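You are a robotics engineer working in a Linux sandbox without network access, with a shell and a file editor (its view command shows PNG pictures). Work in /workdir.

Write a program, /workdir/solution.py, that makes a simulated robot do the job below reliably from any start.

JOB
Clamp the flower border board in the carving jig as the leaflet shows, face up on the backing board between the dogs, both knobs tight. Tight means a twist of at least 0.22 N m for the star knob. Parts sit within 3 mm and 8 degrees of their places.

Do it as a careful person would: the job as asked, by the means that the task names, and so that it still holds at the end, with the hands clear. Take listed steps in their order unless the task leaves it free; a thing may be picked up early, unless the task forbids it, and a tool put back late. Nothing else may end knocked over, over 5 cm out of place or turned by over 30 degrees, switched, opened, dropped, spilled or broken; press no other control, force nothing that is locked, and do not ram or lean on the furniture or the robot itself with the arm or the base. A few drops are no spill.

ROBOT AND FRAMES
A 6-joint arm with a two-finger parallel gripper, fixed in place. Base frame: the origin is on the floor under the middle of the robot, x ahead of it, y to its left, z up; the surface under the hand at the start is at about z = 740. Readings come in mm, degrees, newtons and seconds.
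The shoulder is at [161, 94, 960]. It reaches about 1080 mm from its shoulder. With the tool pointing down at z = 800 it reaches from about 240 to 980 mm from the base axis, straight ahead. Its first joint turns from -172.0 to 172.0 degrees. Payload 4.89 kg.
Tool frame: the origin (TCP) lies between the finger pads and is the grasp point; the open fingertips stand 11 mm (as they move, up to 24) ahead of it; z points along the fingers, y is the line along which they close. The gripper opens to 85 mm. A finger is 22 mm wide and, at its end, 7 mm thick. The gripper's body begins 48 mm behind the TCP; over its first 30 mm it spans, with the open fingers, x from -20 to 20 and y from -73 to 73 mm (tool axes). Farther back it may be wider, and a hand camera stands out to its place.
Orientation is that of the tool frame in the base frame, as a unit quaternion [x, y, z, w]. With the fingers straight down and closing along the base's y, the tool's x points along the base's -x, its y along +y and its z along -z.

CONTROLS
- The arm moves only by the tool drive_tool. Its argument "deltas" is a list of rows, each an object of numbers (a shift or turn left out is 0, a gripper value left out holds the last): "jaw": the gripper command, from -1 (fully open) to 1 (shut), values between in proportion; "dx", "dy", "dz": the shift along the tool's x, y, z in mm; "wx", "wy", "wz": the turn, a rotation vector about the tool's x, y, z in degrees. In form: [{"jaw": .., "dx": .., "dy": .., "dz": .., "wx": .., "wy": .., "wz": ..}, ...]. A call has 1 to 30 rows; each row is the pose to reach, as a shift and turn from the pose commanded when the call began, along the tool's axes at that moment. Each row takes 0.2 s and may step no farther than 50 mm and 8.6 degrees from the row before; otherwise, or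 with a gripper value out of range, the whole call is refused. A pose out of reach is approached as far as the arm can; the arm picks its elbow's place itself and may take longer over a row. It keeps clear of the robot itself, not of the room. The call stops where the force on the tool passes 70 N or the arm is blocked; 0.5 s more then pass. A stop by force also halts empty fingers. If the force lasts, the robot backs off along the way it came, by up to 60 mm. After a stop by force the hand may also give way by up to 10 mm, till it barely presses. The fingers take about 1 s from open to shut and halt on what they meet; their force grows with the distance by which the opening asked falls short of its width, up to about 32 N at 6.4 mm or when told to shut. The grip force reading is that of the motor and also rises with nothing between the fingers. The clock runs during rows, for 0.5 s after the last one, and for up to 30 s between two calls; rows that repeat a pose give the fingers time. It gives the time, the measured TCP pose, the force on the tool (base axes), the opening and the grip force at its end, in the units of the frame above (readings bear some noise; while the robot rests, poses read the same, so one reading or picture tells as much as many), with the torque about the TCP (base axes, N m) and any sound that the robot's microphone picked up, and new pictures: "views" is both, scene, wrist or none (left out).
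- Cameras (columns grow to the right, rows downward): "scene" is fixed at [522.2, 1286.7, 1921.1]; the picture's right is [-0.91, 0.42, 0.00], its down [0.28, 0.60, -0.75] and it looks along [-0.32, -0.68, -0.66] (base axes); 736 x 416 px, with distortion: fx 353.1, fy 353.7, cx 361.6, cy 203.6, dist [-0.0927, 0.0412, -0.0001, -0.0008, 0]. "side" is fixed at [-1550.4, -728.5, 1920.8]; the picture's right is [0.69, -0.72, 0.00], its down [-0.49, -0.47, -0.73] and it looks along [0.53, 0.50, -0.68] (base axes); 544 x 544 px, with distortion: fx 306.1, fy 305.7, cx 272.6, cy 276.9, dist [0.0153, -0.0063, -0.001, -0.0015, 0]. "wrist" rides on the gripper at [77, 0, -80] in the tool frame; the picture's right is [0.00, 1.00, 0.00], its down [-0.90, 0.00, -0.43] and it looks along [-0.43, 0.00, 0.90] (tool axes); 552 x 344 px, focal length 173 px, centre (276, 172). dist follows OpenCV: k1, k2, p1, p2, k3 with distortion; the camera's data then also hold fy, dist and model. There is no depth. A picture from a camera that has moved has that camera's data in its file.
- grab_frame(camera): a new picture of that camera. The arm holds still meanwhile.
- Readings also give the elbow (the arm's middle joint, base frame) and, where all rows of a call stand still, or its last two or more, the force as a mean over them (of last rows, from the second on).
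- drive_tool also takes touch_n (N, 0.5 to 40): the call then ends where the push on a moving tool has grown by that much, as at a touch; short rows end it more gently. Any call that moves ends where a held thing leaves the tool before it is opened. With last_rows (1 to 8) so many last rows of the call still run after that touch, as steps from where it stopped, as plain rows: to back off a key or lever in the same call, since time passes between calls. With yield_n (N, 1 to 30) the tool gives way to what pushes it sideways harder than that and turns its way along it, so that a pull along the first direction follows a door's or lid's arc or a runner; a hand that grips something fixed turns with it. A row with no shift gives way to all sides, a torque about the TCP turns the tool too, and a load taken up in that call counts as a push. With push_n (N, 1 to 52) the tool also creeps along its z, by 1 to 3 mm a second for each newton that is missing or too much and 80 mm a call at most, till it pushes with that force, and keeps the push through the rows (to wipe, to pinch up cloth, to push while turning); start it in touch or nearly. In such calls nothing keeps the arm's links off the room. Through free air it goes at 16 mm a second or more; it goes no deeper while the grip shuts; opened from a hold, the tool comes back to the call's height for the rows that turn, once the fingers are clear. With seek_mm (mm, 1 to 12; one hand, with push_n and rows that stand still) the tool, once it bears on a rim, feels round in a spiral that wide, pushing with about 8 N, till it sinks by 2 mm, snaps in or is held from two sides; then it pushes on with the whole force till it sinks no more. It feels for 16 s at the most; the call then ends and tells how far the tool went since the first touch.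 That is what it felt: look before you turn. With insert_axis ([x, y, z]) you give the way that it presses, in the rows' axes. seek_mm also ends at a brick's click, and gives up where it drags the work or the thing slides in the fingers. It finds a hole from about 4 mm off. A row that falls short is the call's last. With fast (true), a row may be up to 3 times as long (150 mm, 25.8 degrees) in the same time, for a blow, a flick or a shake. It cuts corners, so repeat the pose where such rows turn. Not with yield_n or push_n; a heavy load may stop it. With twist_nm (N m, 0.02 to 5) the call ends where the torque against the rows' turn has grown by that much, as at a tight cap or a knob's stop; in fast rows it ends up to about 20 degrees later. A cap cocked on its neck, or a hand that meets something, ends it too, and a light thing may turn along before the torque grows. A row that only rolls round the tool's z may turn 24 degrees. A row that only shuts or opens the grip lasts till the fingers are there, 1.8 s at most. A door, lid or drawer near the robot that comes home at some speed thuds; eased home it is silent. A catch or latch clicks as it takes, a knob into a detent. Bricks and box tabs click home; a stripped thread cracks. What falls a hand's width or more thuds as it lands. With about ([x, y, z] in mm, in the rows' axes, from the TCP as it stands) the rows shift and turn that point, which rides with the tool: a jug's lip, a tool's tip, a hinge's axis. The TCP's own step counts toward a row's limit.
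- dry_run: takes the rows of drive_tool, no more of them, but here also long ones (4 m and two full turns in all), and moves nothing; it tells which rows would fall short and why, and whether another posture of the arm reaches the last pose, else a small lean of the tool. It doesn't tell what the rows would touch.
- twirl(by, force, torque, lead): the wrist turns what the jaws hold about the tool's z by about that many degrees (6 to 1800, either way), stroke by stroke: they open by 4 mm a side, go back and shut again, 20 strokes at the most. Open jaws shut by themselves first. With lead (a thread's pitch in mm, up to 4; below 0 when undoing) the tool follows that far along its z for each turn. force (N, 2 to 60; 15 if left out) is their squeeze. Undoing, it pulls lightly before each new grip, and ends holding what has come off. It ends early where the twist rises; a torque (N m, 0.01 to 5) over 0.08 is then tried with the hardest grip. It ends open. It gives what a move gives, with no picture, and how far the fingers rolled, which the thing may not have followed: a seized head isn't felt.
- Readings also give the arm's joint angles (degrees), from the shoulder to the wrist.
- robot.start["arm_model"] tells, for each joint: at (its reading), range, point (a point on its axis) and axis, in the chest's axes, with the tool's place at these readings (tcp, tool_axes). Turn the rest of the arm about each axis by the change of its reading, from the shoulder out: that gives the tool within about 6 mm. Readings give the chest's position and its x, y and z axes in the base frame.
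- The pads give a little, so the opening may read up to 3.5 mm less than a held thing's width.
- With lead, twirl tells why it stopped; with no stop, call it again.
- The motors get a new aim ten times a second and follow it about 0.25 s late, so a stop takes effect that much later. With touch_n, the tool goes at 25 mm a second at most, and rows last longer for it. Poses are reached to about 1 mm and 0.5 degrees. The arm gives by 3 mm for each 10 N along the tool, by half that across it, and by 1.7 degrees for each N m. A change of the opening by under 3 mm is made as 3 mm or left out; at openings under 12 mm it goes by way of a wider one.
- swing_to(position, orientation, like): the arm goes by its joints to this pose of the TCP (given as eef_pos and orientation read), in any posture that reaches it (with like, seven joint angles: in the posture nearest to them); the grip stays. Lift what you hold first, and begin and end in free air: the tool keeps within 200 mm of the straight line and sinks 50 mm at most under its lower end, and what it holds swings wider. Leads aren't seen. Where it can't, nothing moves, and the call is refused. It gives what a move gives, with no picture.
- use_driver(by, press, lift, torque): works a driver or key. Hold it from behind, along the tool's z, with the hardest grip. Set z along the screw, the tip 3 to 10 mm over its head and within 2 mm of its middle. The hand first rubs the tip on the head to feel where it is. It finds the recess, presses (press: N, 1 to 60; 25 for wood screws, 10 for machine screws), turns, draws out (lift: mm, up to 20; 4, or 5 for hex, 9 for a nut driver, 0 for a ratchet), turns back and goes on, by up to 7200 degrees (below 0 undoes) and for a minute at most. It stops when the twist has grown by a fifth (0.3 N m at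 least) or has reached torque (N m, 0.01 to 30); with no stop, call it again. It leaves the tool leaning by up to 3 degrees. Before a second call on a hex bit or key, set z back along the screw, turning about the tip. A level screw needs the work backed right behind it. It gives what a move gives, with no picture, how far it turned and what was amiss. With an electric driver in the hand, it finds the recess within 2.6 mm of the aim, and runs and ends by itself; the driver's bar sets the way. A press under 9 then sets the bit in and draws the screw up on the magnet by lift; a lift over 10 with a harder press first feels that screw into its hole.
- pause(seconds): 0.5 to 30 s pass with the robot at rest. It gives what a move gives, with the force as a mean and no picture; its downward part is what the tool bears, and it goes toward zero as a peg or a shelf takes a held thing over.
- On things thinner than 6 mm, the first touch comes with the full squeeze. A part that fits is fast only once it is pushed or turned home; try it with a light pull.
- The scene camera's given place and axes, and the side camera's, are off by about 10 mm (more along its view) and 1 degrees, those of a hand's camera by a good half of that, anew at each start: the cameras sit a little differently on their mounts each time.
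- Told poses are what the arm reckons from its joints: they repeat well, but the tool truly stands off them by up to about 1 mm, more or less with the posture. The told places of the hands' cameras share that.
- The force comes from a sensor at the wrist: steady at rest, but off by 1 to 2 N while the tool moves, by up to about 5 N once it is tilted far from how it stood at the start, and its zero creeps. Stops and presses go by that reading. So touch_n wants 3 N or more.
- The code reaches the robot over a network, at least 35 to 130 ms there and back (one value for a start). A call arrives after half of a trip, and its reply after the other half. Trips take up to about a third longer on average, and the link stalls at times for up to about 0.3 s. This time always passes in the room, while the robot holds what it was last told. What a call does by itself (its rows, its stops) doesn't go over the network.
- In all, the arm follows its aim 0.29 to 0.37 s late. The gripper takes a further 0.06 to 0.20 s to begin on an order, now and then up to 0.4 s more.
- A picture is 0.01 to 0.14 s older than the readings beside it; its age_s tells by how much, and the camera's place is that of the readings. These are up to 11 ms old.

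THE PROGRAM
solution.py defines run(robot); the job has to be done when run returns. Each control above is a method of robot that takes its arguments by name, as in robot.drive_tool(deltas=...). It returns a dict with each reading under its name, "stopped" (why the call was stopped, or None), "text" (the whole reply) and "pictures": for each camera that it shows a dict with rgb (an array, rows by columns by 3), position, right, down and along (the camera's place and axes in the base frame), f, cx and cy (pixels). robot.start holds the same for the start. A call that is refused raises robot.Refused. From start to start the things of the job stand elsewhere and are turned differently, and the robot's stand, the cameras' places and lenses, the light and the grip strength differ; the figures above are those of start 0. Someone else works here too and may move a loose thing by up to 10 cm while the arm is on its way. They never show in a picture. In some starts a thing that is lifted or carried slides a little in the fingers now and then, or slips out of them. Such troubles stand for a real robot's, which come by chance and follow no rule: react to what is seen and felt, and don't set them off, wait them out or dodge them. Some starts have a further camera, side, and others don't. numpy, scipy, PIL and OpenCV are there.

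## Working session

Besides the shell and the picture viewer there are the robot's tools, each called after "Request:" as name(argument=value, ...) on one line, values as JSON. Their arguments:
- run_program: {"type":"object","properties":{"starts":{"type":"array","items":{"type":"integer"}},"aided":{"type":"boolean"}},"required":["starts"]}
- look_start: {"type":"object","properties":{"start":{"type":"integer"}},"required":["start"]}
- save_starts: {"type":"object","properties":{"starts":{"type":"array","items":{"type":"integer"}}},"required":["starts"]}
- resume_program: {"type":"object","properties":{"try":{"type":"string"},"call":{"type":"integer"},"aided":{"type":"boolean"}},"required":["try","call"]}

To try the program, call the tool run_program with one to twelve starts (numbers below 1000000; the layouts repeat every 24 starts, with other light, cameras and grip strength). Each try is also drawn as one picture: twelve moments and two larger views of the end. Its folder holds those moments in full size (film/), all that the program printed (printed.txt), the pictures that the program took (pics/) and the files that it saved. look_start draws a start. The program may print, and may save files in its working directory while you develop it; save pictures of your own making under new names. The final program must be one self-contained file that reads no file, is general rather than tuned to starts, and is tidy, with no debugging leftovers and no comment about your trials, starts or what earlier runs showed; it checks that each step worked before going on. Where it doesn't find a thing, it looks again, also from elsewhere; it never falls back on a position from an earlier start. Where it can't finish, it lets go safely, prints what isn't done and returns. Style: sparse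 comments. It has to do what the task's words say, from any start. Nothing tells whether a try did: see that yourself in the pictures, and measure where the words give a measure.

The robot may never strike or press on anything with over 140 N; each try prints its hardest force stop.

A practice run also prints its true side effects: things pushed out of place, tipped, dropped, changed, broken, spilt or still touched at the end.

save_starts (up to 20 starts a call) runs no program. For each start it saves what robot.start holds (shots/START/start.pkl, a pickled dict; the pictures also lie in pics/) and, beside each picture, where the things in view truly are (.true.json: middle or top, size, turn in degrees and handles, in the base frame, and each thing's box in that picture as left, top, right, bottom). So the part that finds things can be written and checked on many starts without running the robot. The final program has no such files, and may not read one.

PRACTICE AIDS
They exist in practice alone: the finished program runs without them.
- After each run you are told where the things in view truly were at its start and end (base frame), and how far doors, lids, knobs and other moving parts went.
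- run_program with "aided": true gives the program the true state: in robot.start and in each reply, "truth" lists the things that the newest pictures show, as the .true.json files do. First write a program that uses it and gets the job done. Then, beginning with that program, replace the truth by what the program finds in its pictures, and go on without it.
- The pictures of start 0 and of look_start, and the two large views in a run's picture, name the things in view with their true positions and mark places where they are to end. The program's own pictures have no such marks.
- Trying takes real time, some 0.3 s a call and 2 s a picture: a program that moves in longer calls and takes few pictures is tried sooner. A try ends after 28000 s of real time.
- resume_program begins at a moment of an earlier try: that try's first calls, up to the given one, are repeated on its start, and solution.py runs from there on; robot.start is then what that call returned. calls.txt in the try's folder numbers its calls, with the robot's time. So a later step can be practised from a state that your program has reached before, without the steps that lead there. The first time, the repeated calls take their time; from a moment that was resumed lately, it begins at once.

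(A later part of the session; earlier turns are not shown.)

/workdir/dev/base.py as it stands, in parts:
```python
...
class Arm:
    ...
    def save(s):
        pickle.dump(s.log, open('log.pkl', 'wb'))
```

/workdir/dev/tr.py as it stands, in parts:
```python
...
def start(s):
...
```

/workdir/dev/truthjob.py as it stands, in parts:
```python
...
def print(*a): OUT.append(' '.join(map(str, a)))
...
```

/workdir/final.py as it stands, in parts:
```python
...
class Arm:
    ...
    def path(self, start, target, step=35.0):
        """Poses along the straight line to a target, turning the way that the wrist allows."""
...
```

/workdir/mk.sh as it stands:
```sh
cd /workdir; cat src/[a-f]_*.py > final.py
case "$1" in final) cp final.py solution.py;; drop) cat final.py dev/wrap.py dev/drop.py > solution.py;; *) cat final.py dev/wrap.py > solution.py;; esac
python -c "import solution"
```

View /tmp/sheet061.png

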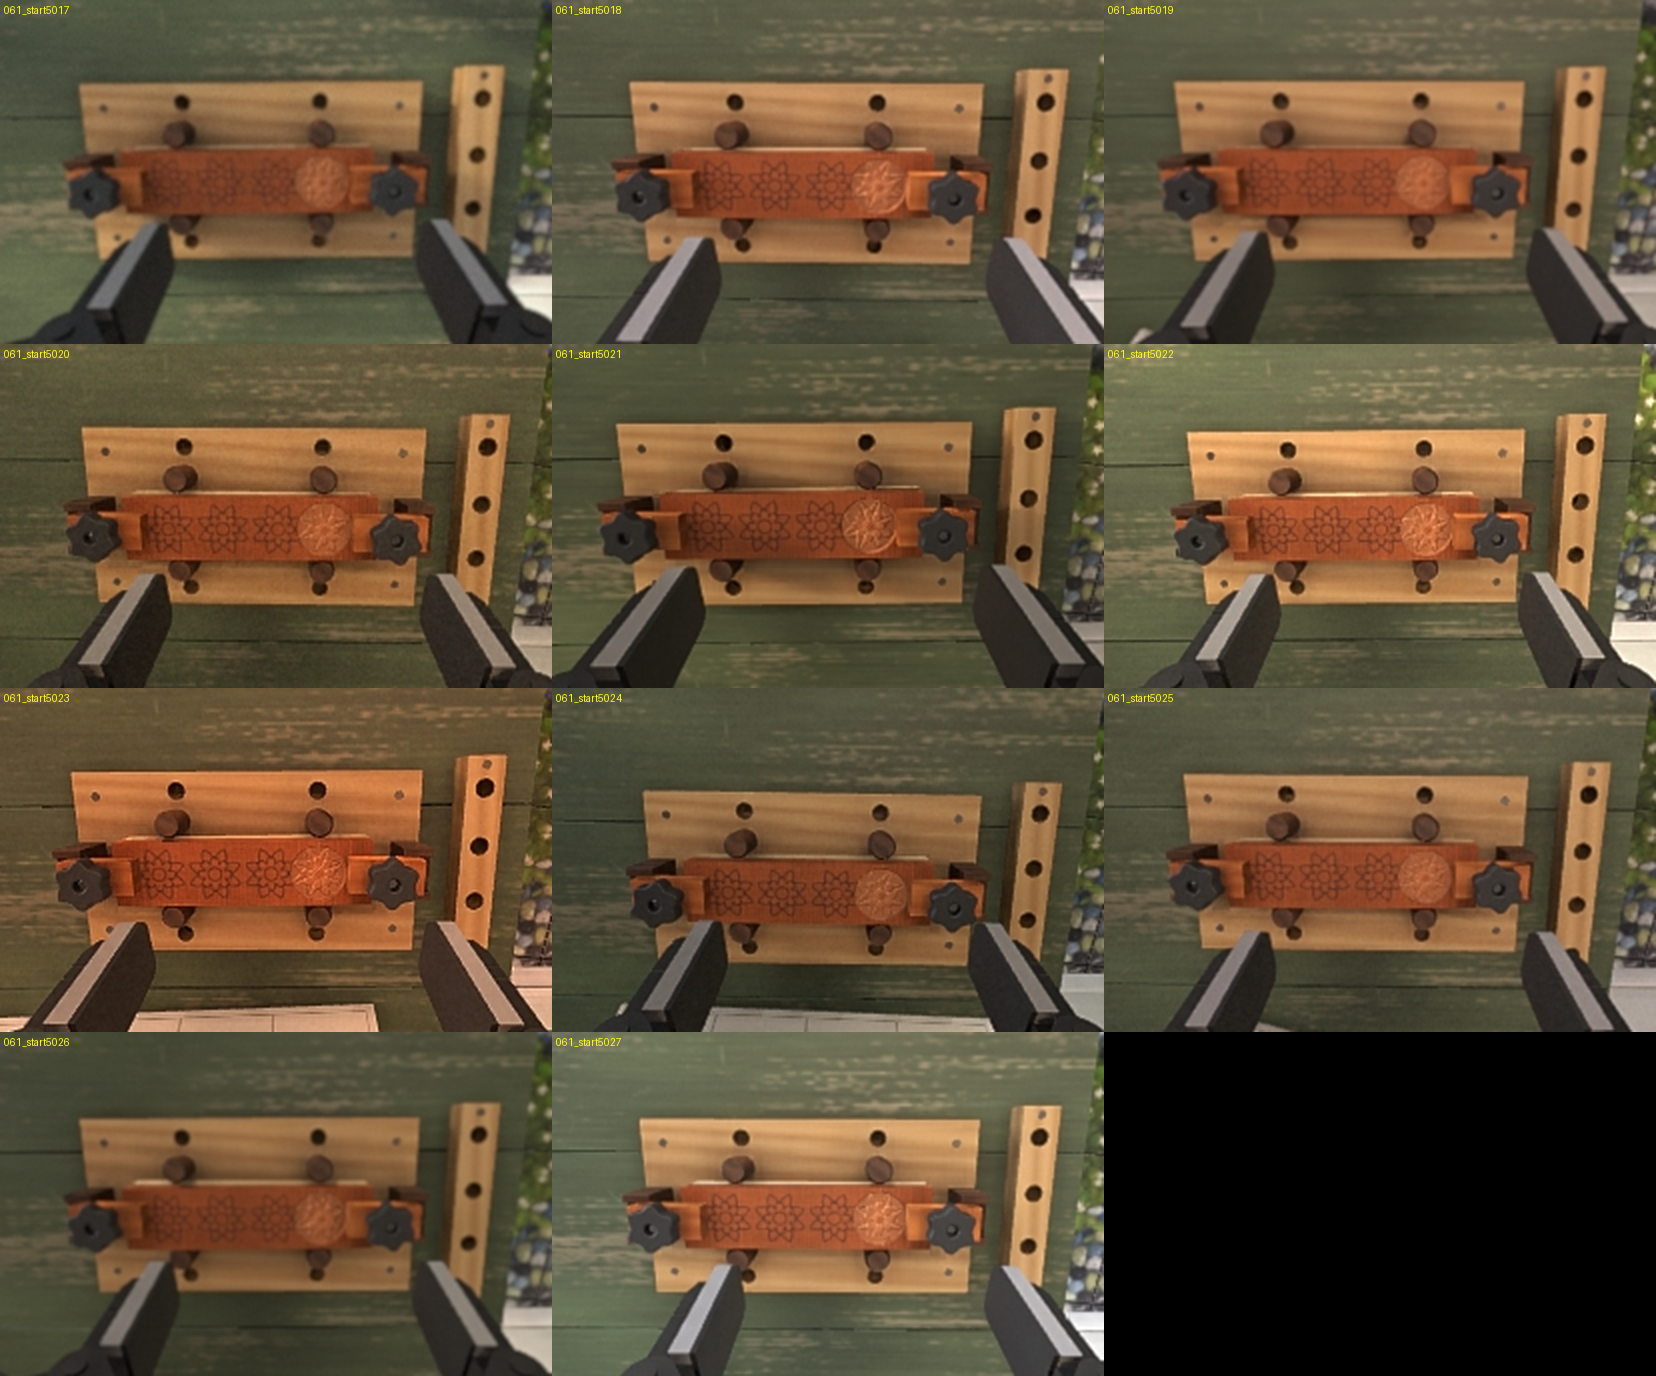

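```bash
cd /workdir && python3 - <<'EOF'
import glob, os
from PIL import Image, ImageDraw
cases = [('060_start5012', 166), ('060_start5012', 193), ('061_start5020', 172), ('061_start5016', 196)]
W, H = 414, 258
sheet = Image.new('RGB', (W * 4, H * 4))
for r, (d, n) in enumerate(cases):
    ps = sorted(glob.glob(f'runs/{d}/pics/*_wrist.png'), key=lambda p: int(os.path.basename(p).split('_')[0]))
    ns = [int(os.path.basename(p).split('_')[0]) for p in ps]
    i = ns.index(n)
    for c, k in enumerate((i - 3, i - 2, i - 1, i + 1)):
        im = Image.open(ps[k]).convert('RGB').resize((W, H), Image.LANCZOS)
        ImageDraw.Draw(im).text((4, 4), f'{d} {ns[k]}', fill=(255, 255, 0)); sheet.paste(im, (W * c, H * r))
    # calls between the last picture before the survey and the survey's first picture
    calls = [l.split() for l in open(f'runs/{d}/calls.txt')]
    grabs = [j for j, l in enumerate(calls) if l[3] == 'grab_frame']
    print(d, n, [(l[0], l[1], l[3][0]) for l in calls[grabs[i - 2]:grabs[i - 1] + 1]])
sheet.save('/tmp/mishaps.png')
EOF
md5sum solution.py final.py; cmp solution.py runs/061_start5027/solution.py && echo "same as the tested file"; grep -n "open(\|pickle\|truth" solution.py
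```

```text
060_start5012 166 [('136', '202.8', 'g'), ('137', '204.4', 'd'), ('138', '206.8', 'd'), ('139', '210.5', 'd'), ('140', '210.5', 'g')]
060_start5012 193 [('155', '236.4', 'g'), ('156', '238.8', 'd'), ('157', '240.9', 'd'), ('158', '242.5', 'd'), ('159', '244.2', 'd'), ('160', '245.8', 'd'), ('161', '248.1', 'd'), ('162', '251.8', 'd'), ('163', '251.8', 'g')]
061_start5020 172 [('136', '209.6', 'g'), ('137', '211.9', 'd'), ('138', '214.2', 'd'), ('139', '216.0', 'd'), ('140', '218.0', 'd'), ('141', '219.6', 'd'), ('142', '221.9', 'd'), ('143', '225.5', 'd'), ('144', '225.6', 'g')]
061_start5016 196 [('163', '241.7', 'g'), ('164', '243.3', 'd'), ('165', '245.4', 'd'), ('166', '248.3', 'd'), ('167', '248.4', 'g')]
513bea4fc8d137195a0e5a436f0877a1  solution.py
513bea4fc8d137195a0e5a436f0877a1  final.py
same as the tested file
```

View /tmp/mishaps.png

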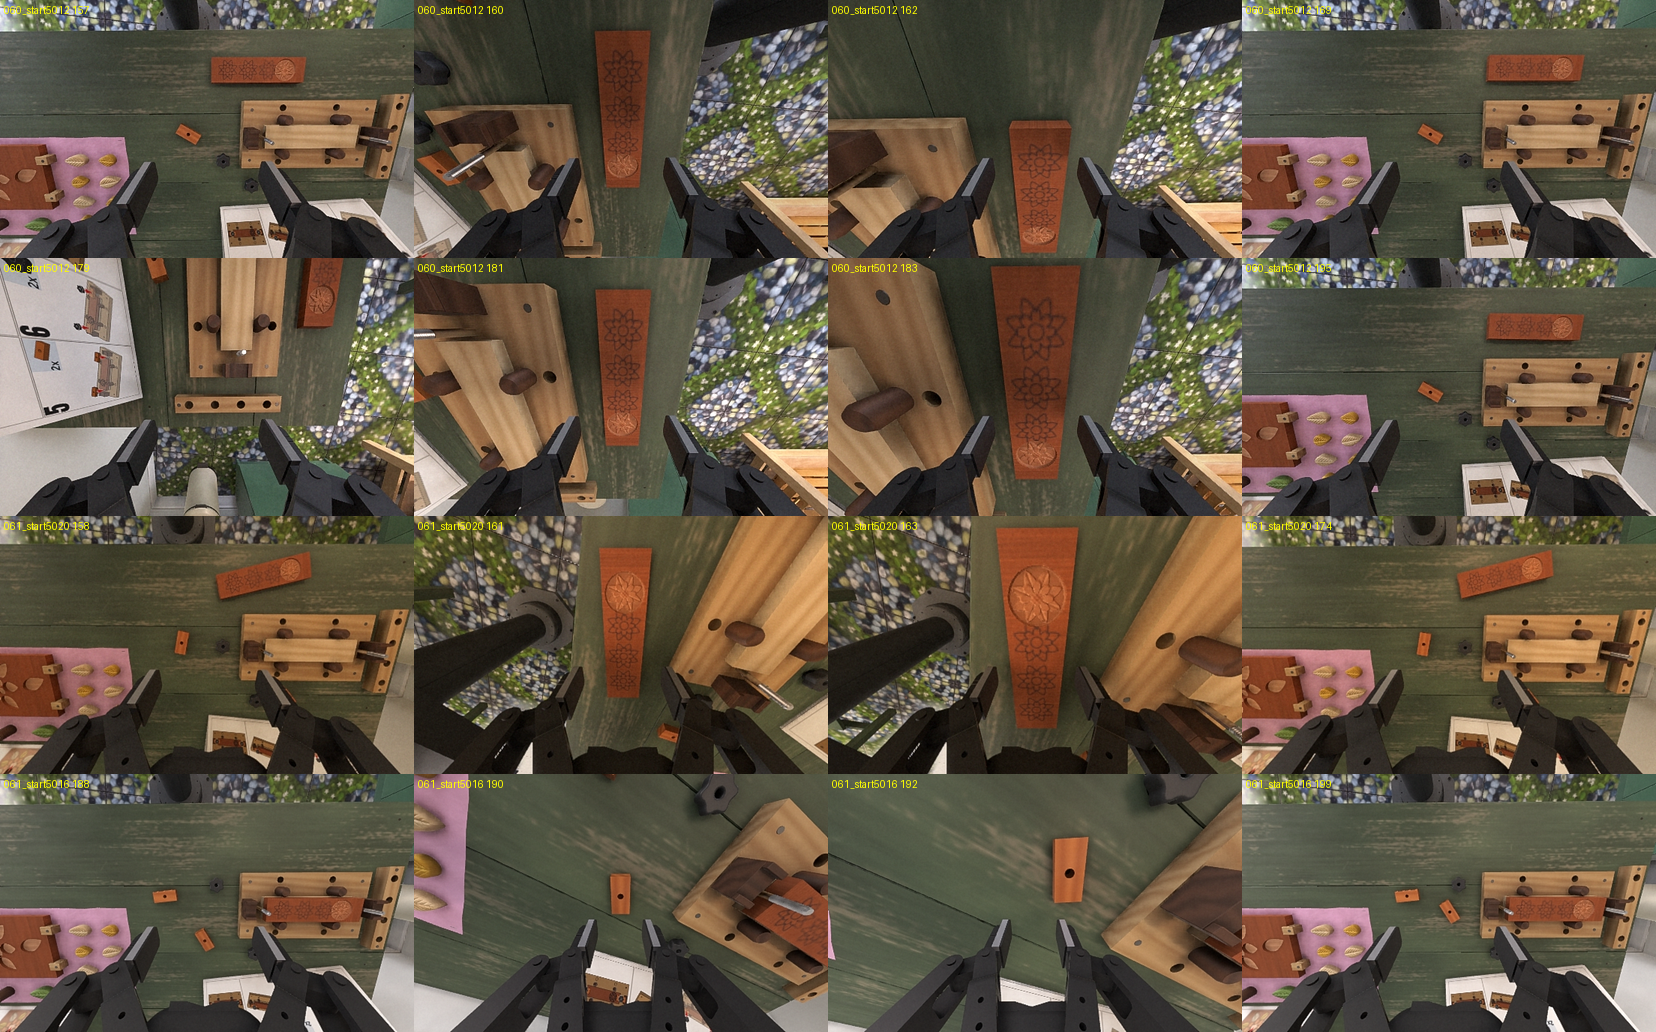

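```bash
cd /workdir && cat > solution.py <<'EOF'
def run(robot):
    print(robot.start["gripper_width"], robot.start["text"].split("\n")[-2:])
EOF
```

```text
(no output)
```

Request:
resume_program(try="060_start5012", call=158)

```text
start 5012: the program ran to its end; ended at 243 s after 0 calls; force stops 0; side effects: none; picture: runs/066_start5012/film.png
truly, at the start (base frame, mm): pale backing board middle [697.0, 45.0, 748.0], turned -133.0 degrees; flower border board middle [493.0, -137.0, 750.0], turned -135.0 degrees; bench dog middle [800.0, 46.0, 771.0], turned 45.0 degrees; bench dog middle [838.0, 8.0, 771.0], turned 45.0 degrees; bench dog middle [876.0, -30.0, 771.0], turned 45.0 degrees; bench dog middle [914.0, -69.0, 771.0], turned 45.0 degrees; clamp bar middle [482.0, -368.0, 748.0], turned -167.0 degrees; clamp bar middle [762.0, -300.0, 748.0], turned 60.0 degrees; star knob middle [709.0, -351.0, 751.0], turned 72.0 degrees; star knob middle [600.0, -355.0, 751.0], turned -107.0 degrees; short petal middle [374.0, -579.0, 748.0], turned -143.0 degrees; long petal middle [420.0, -625.0, 748.0], turned 57.0 degrees; long petal middle [314.0, -639.0, 748.0], turned -137.0 degrees
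truly, at the end (base frame, mm): pale backing board middle [696.0, -158.0, 774.0], turned -135.0 degrees; flower border board middle [550.0, -77.0, 750.0], turned -136.0 degrees; bench dog middle [712.0, -83.0, 771.0], turned 45.0 degrees; bench dog middle [620.0, -175.0, 771.0], turned 46.0 degrees; bench dog middle [679.0, -234.0, 771.0], turned 45.0 degrees; bench dog middle [771.0, -141.0, 771.0], turned 45.0 degrees; clamp bar middle [482.0, -368.0, 748.0], turned -167.0 degrees; clamp bar middle [762.0, -300.0, 748.0], turned 60.0 degrees; star knob middle [709.0, -351.0, 751.0], turned 72.0 degrees; star knob middle [600.0, -355.0, 751.0], turned -107.0 degrees
44.5 ['chest axes: [[1.0, 0.0, 0.0], [0.0, 1.0, 0.0], [0.0, 0.0, 1.0]]', 'stopped in row 5: the held thing left the tool; the commanded pose is now the measured one']
```

Request:
resume_program(try="061_start5020", call=139)

```text
start 5020: the program ran to its end; ended at 216 s after 0 calls; force stops 0; side effects: none; picture: runs/067_start5020/film.png
truly, at the start (base frame, mm): pale backing board middle [775.0, 40.0, 748.0], turned 59.0 degrees; flower border board middle [593.0, -153.0, 750.0], turned -122.0 degrees; bench dog middle [906.0, 11.0, 771.0], turned 45.0 degrees; bench dog middle [944.0, -28.0, 771.0], turned 45.0 degrees; bench dog middle [982.0, -66.0, 771.0], turned 45.0 degrees; bench dog middle [1020.0, -104.0, 771.0], turned 45.0 degrees; clamp bar middle [566.0, -412.0, 748.0], turned -56.0 degrees; clamp bar middle [884.0, -313.0, 748.0], turned 175.0 degrees; star knob middle [650.0, -340.0, 751.0], turned 14.0 degrees; star knob middle [835.0, -383.0, 751.0], turned -53.0 degrees
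truly, at the end (base frame, mm): pale backing board middle [802.0, -194.0, 774.0], turned 45.0 degrees; flower border board middle [589.0, -151.0, 750.0], turned -122.0 degrees; bench dog middle [818.0, -119.0, 771.0], turned 46.0 degrees; bench dog middle [727.0, -211.0, 771.0], turned 45.0 degrees; bench dog middle [785.0, -269.0, 771.0], turned 36.0 degrees; bench dog middle [877.0, -177.0, 771.0], turned 45.0 degrees; clamp bar middle [566.0, -412.0, 748.0], turned -56.0 degrees; clamp bar middle [884.0, -313.0, 748.0], turned 175.0 degrees; star knob middle [650.0, -340.0, 751.0], turned 14.0 degrees; star knob middle [835.0, -383.0, 751.0], turned -53.0 degrees
45.6 ['chest axes: [[1.0, 0.0, 0.0], [0.0, 1.0, 0.0], [0.0, 0.0, 1.0]]', 'stopped in row 5: the held thing left the tool; the commanded pose is now the measured one']
```

```bash
cd /workdir && sh mk.sh final && md5sum solution.py && cmp solution.py runs/061_start5027/solution.py && cmp solution.py runs/060_start5004/solution.py && echo "same as the tested file" && tail -12 solution.py
```

```text
513bea4fc8d137195a0e5a436f0877a1  solution.py
same as the tested file


def run(robot):
    job = Job(robot)
    try:
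        job.work()
        twists = " and ".join(f"{twist:.2f}" for twist in job.tight.values())
        print(f"The flower border board is clamped. The knobs took {twists} N m.")
    except (Trouble, robot.Refused) as trouble:
        undone = ", ".join(step.kind.name for step in job.open_steps())
        print(f"Stopped: {trouble}. Not done: {undone or 'seating the board'}.")
        job.put_aside()
```

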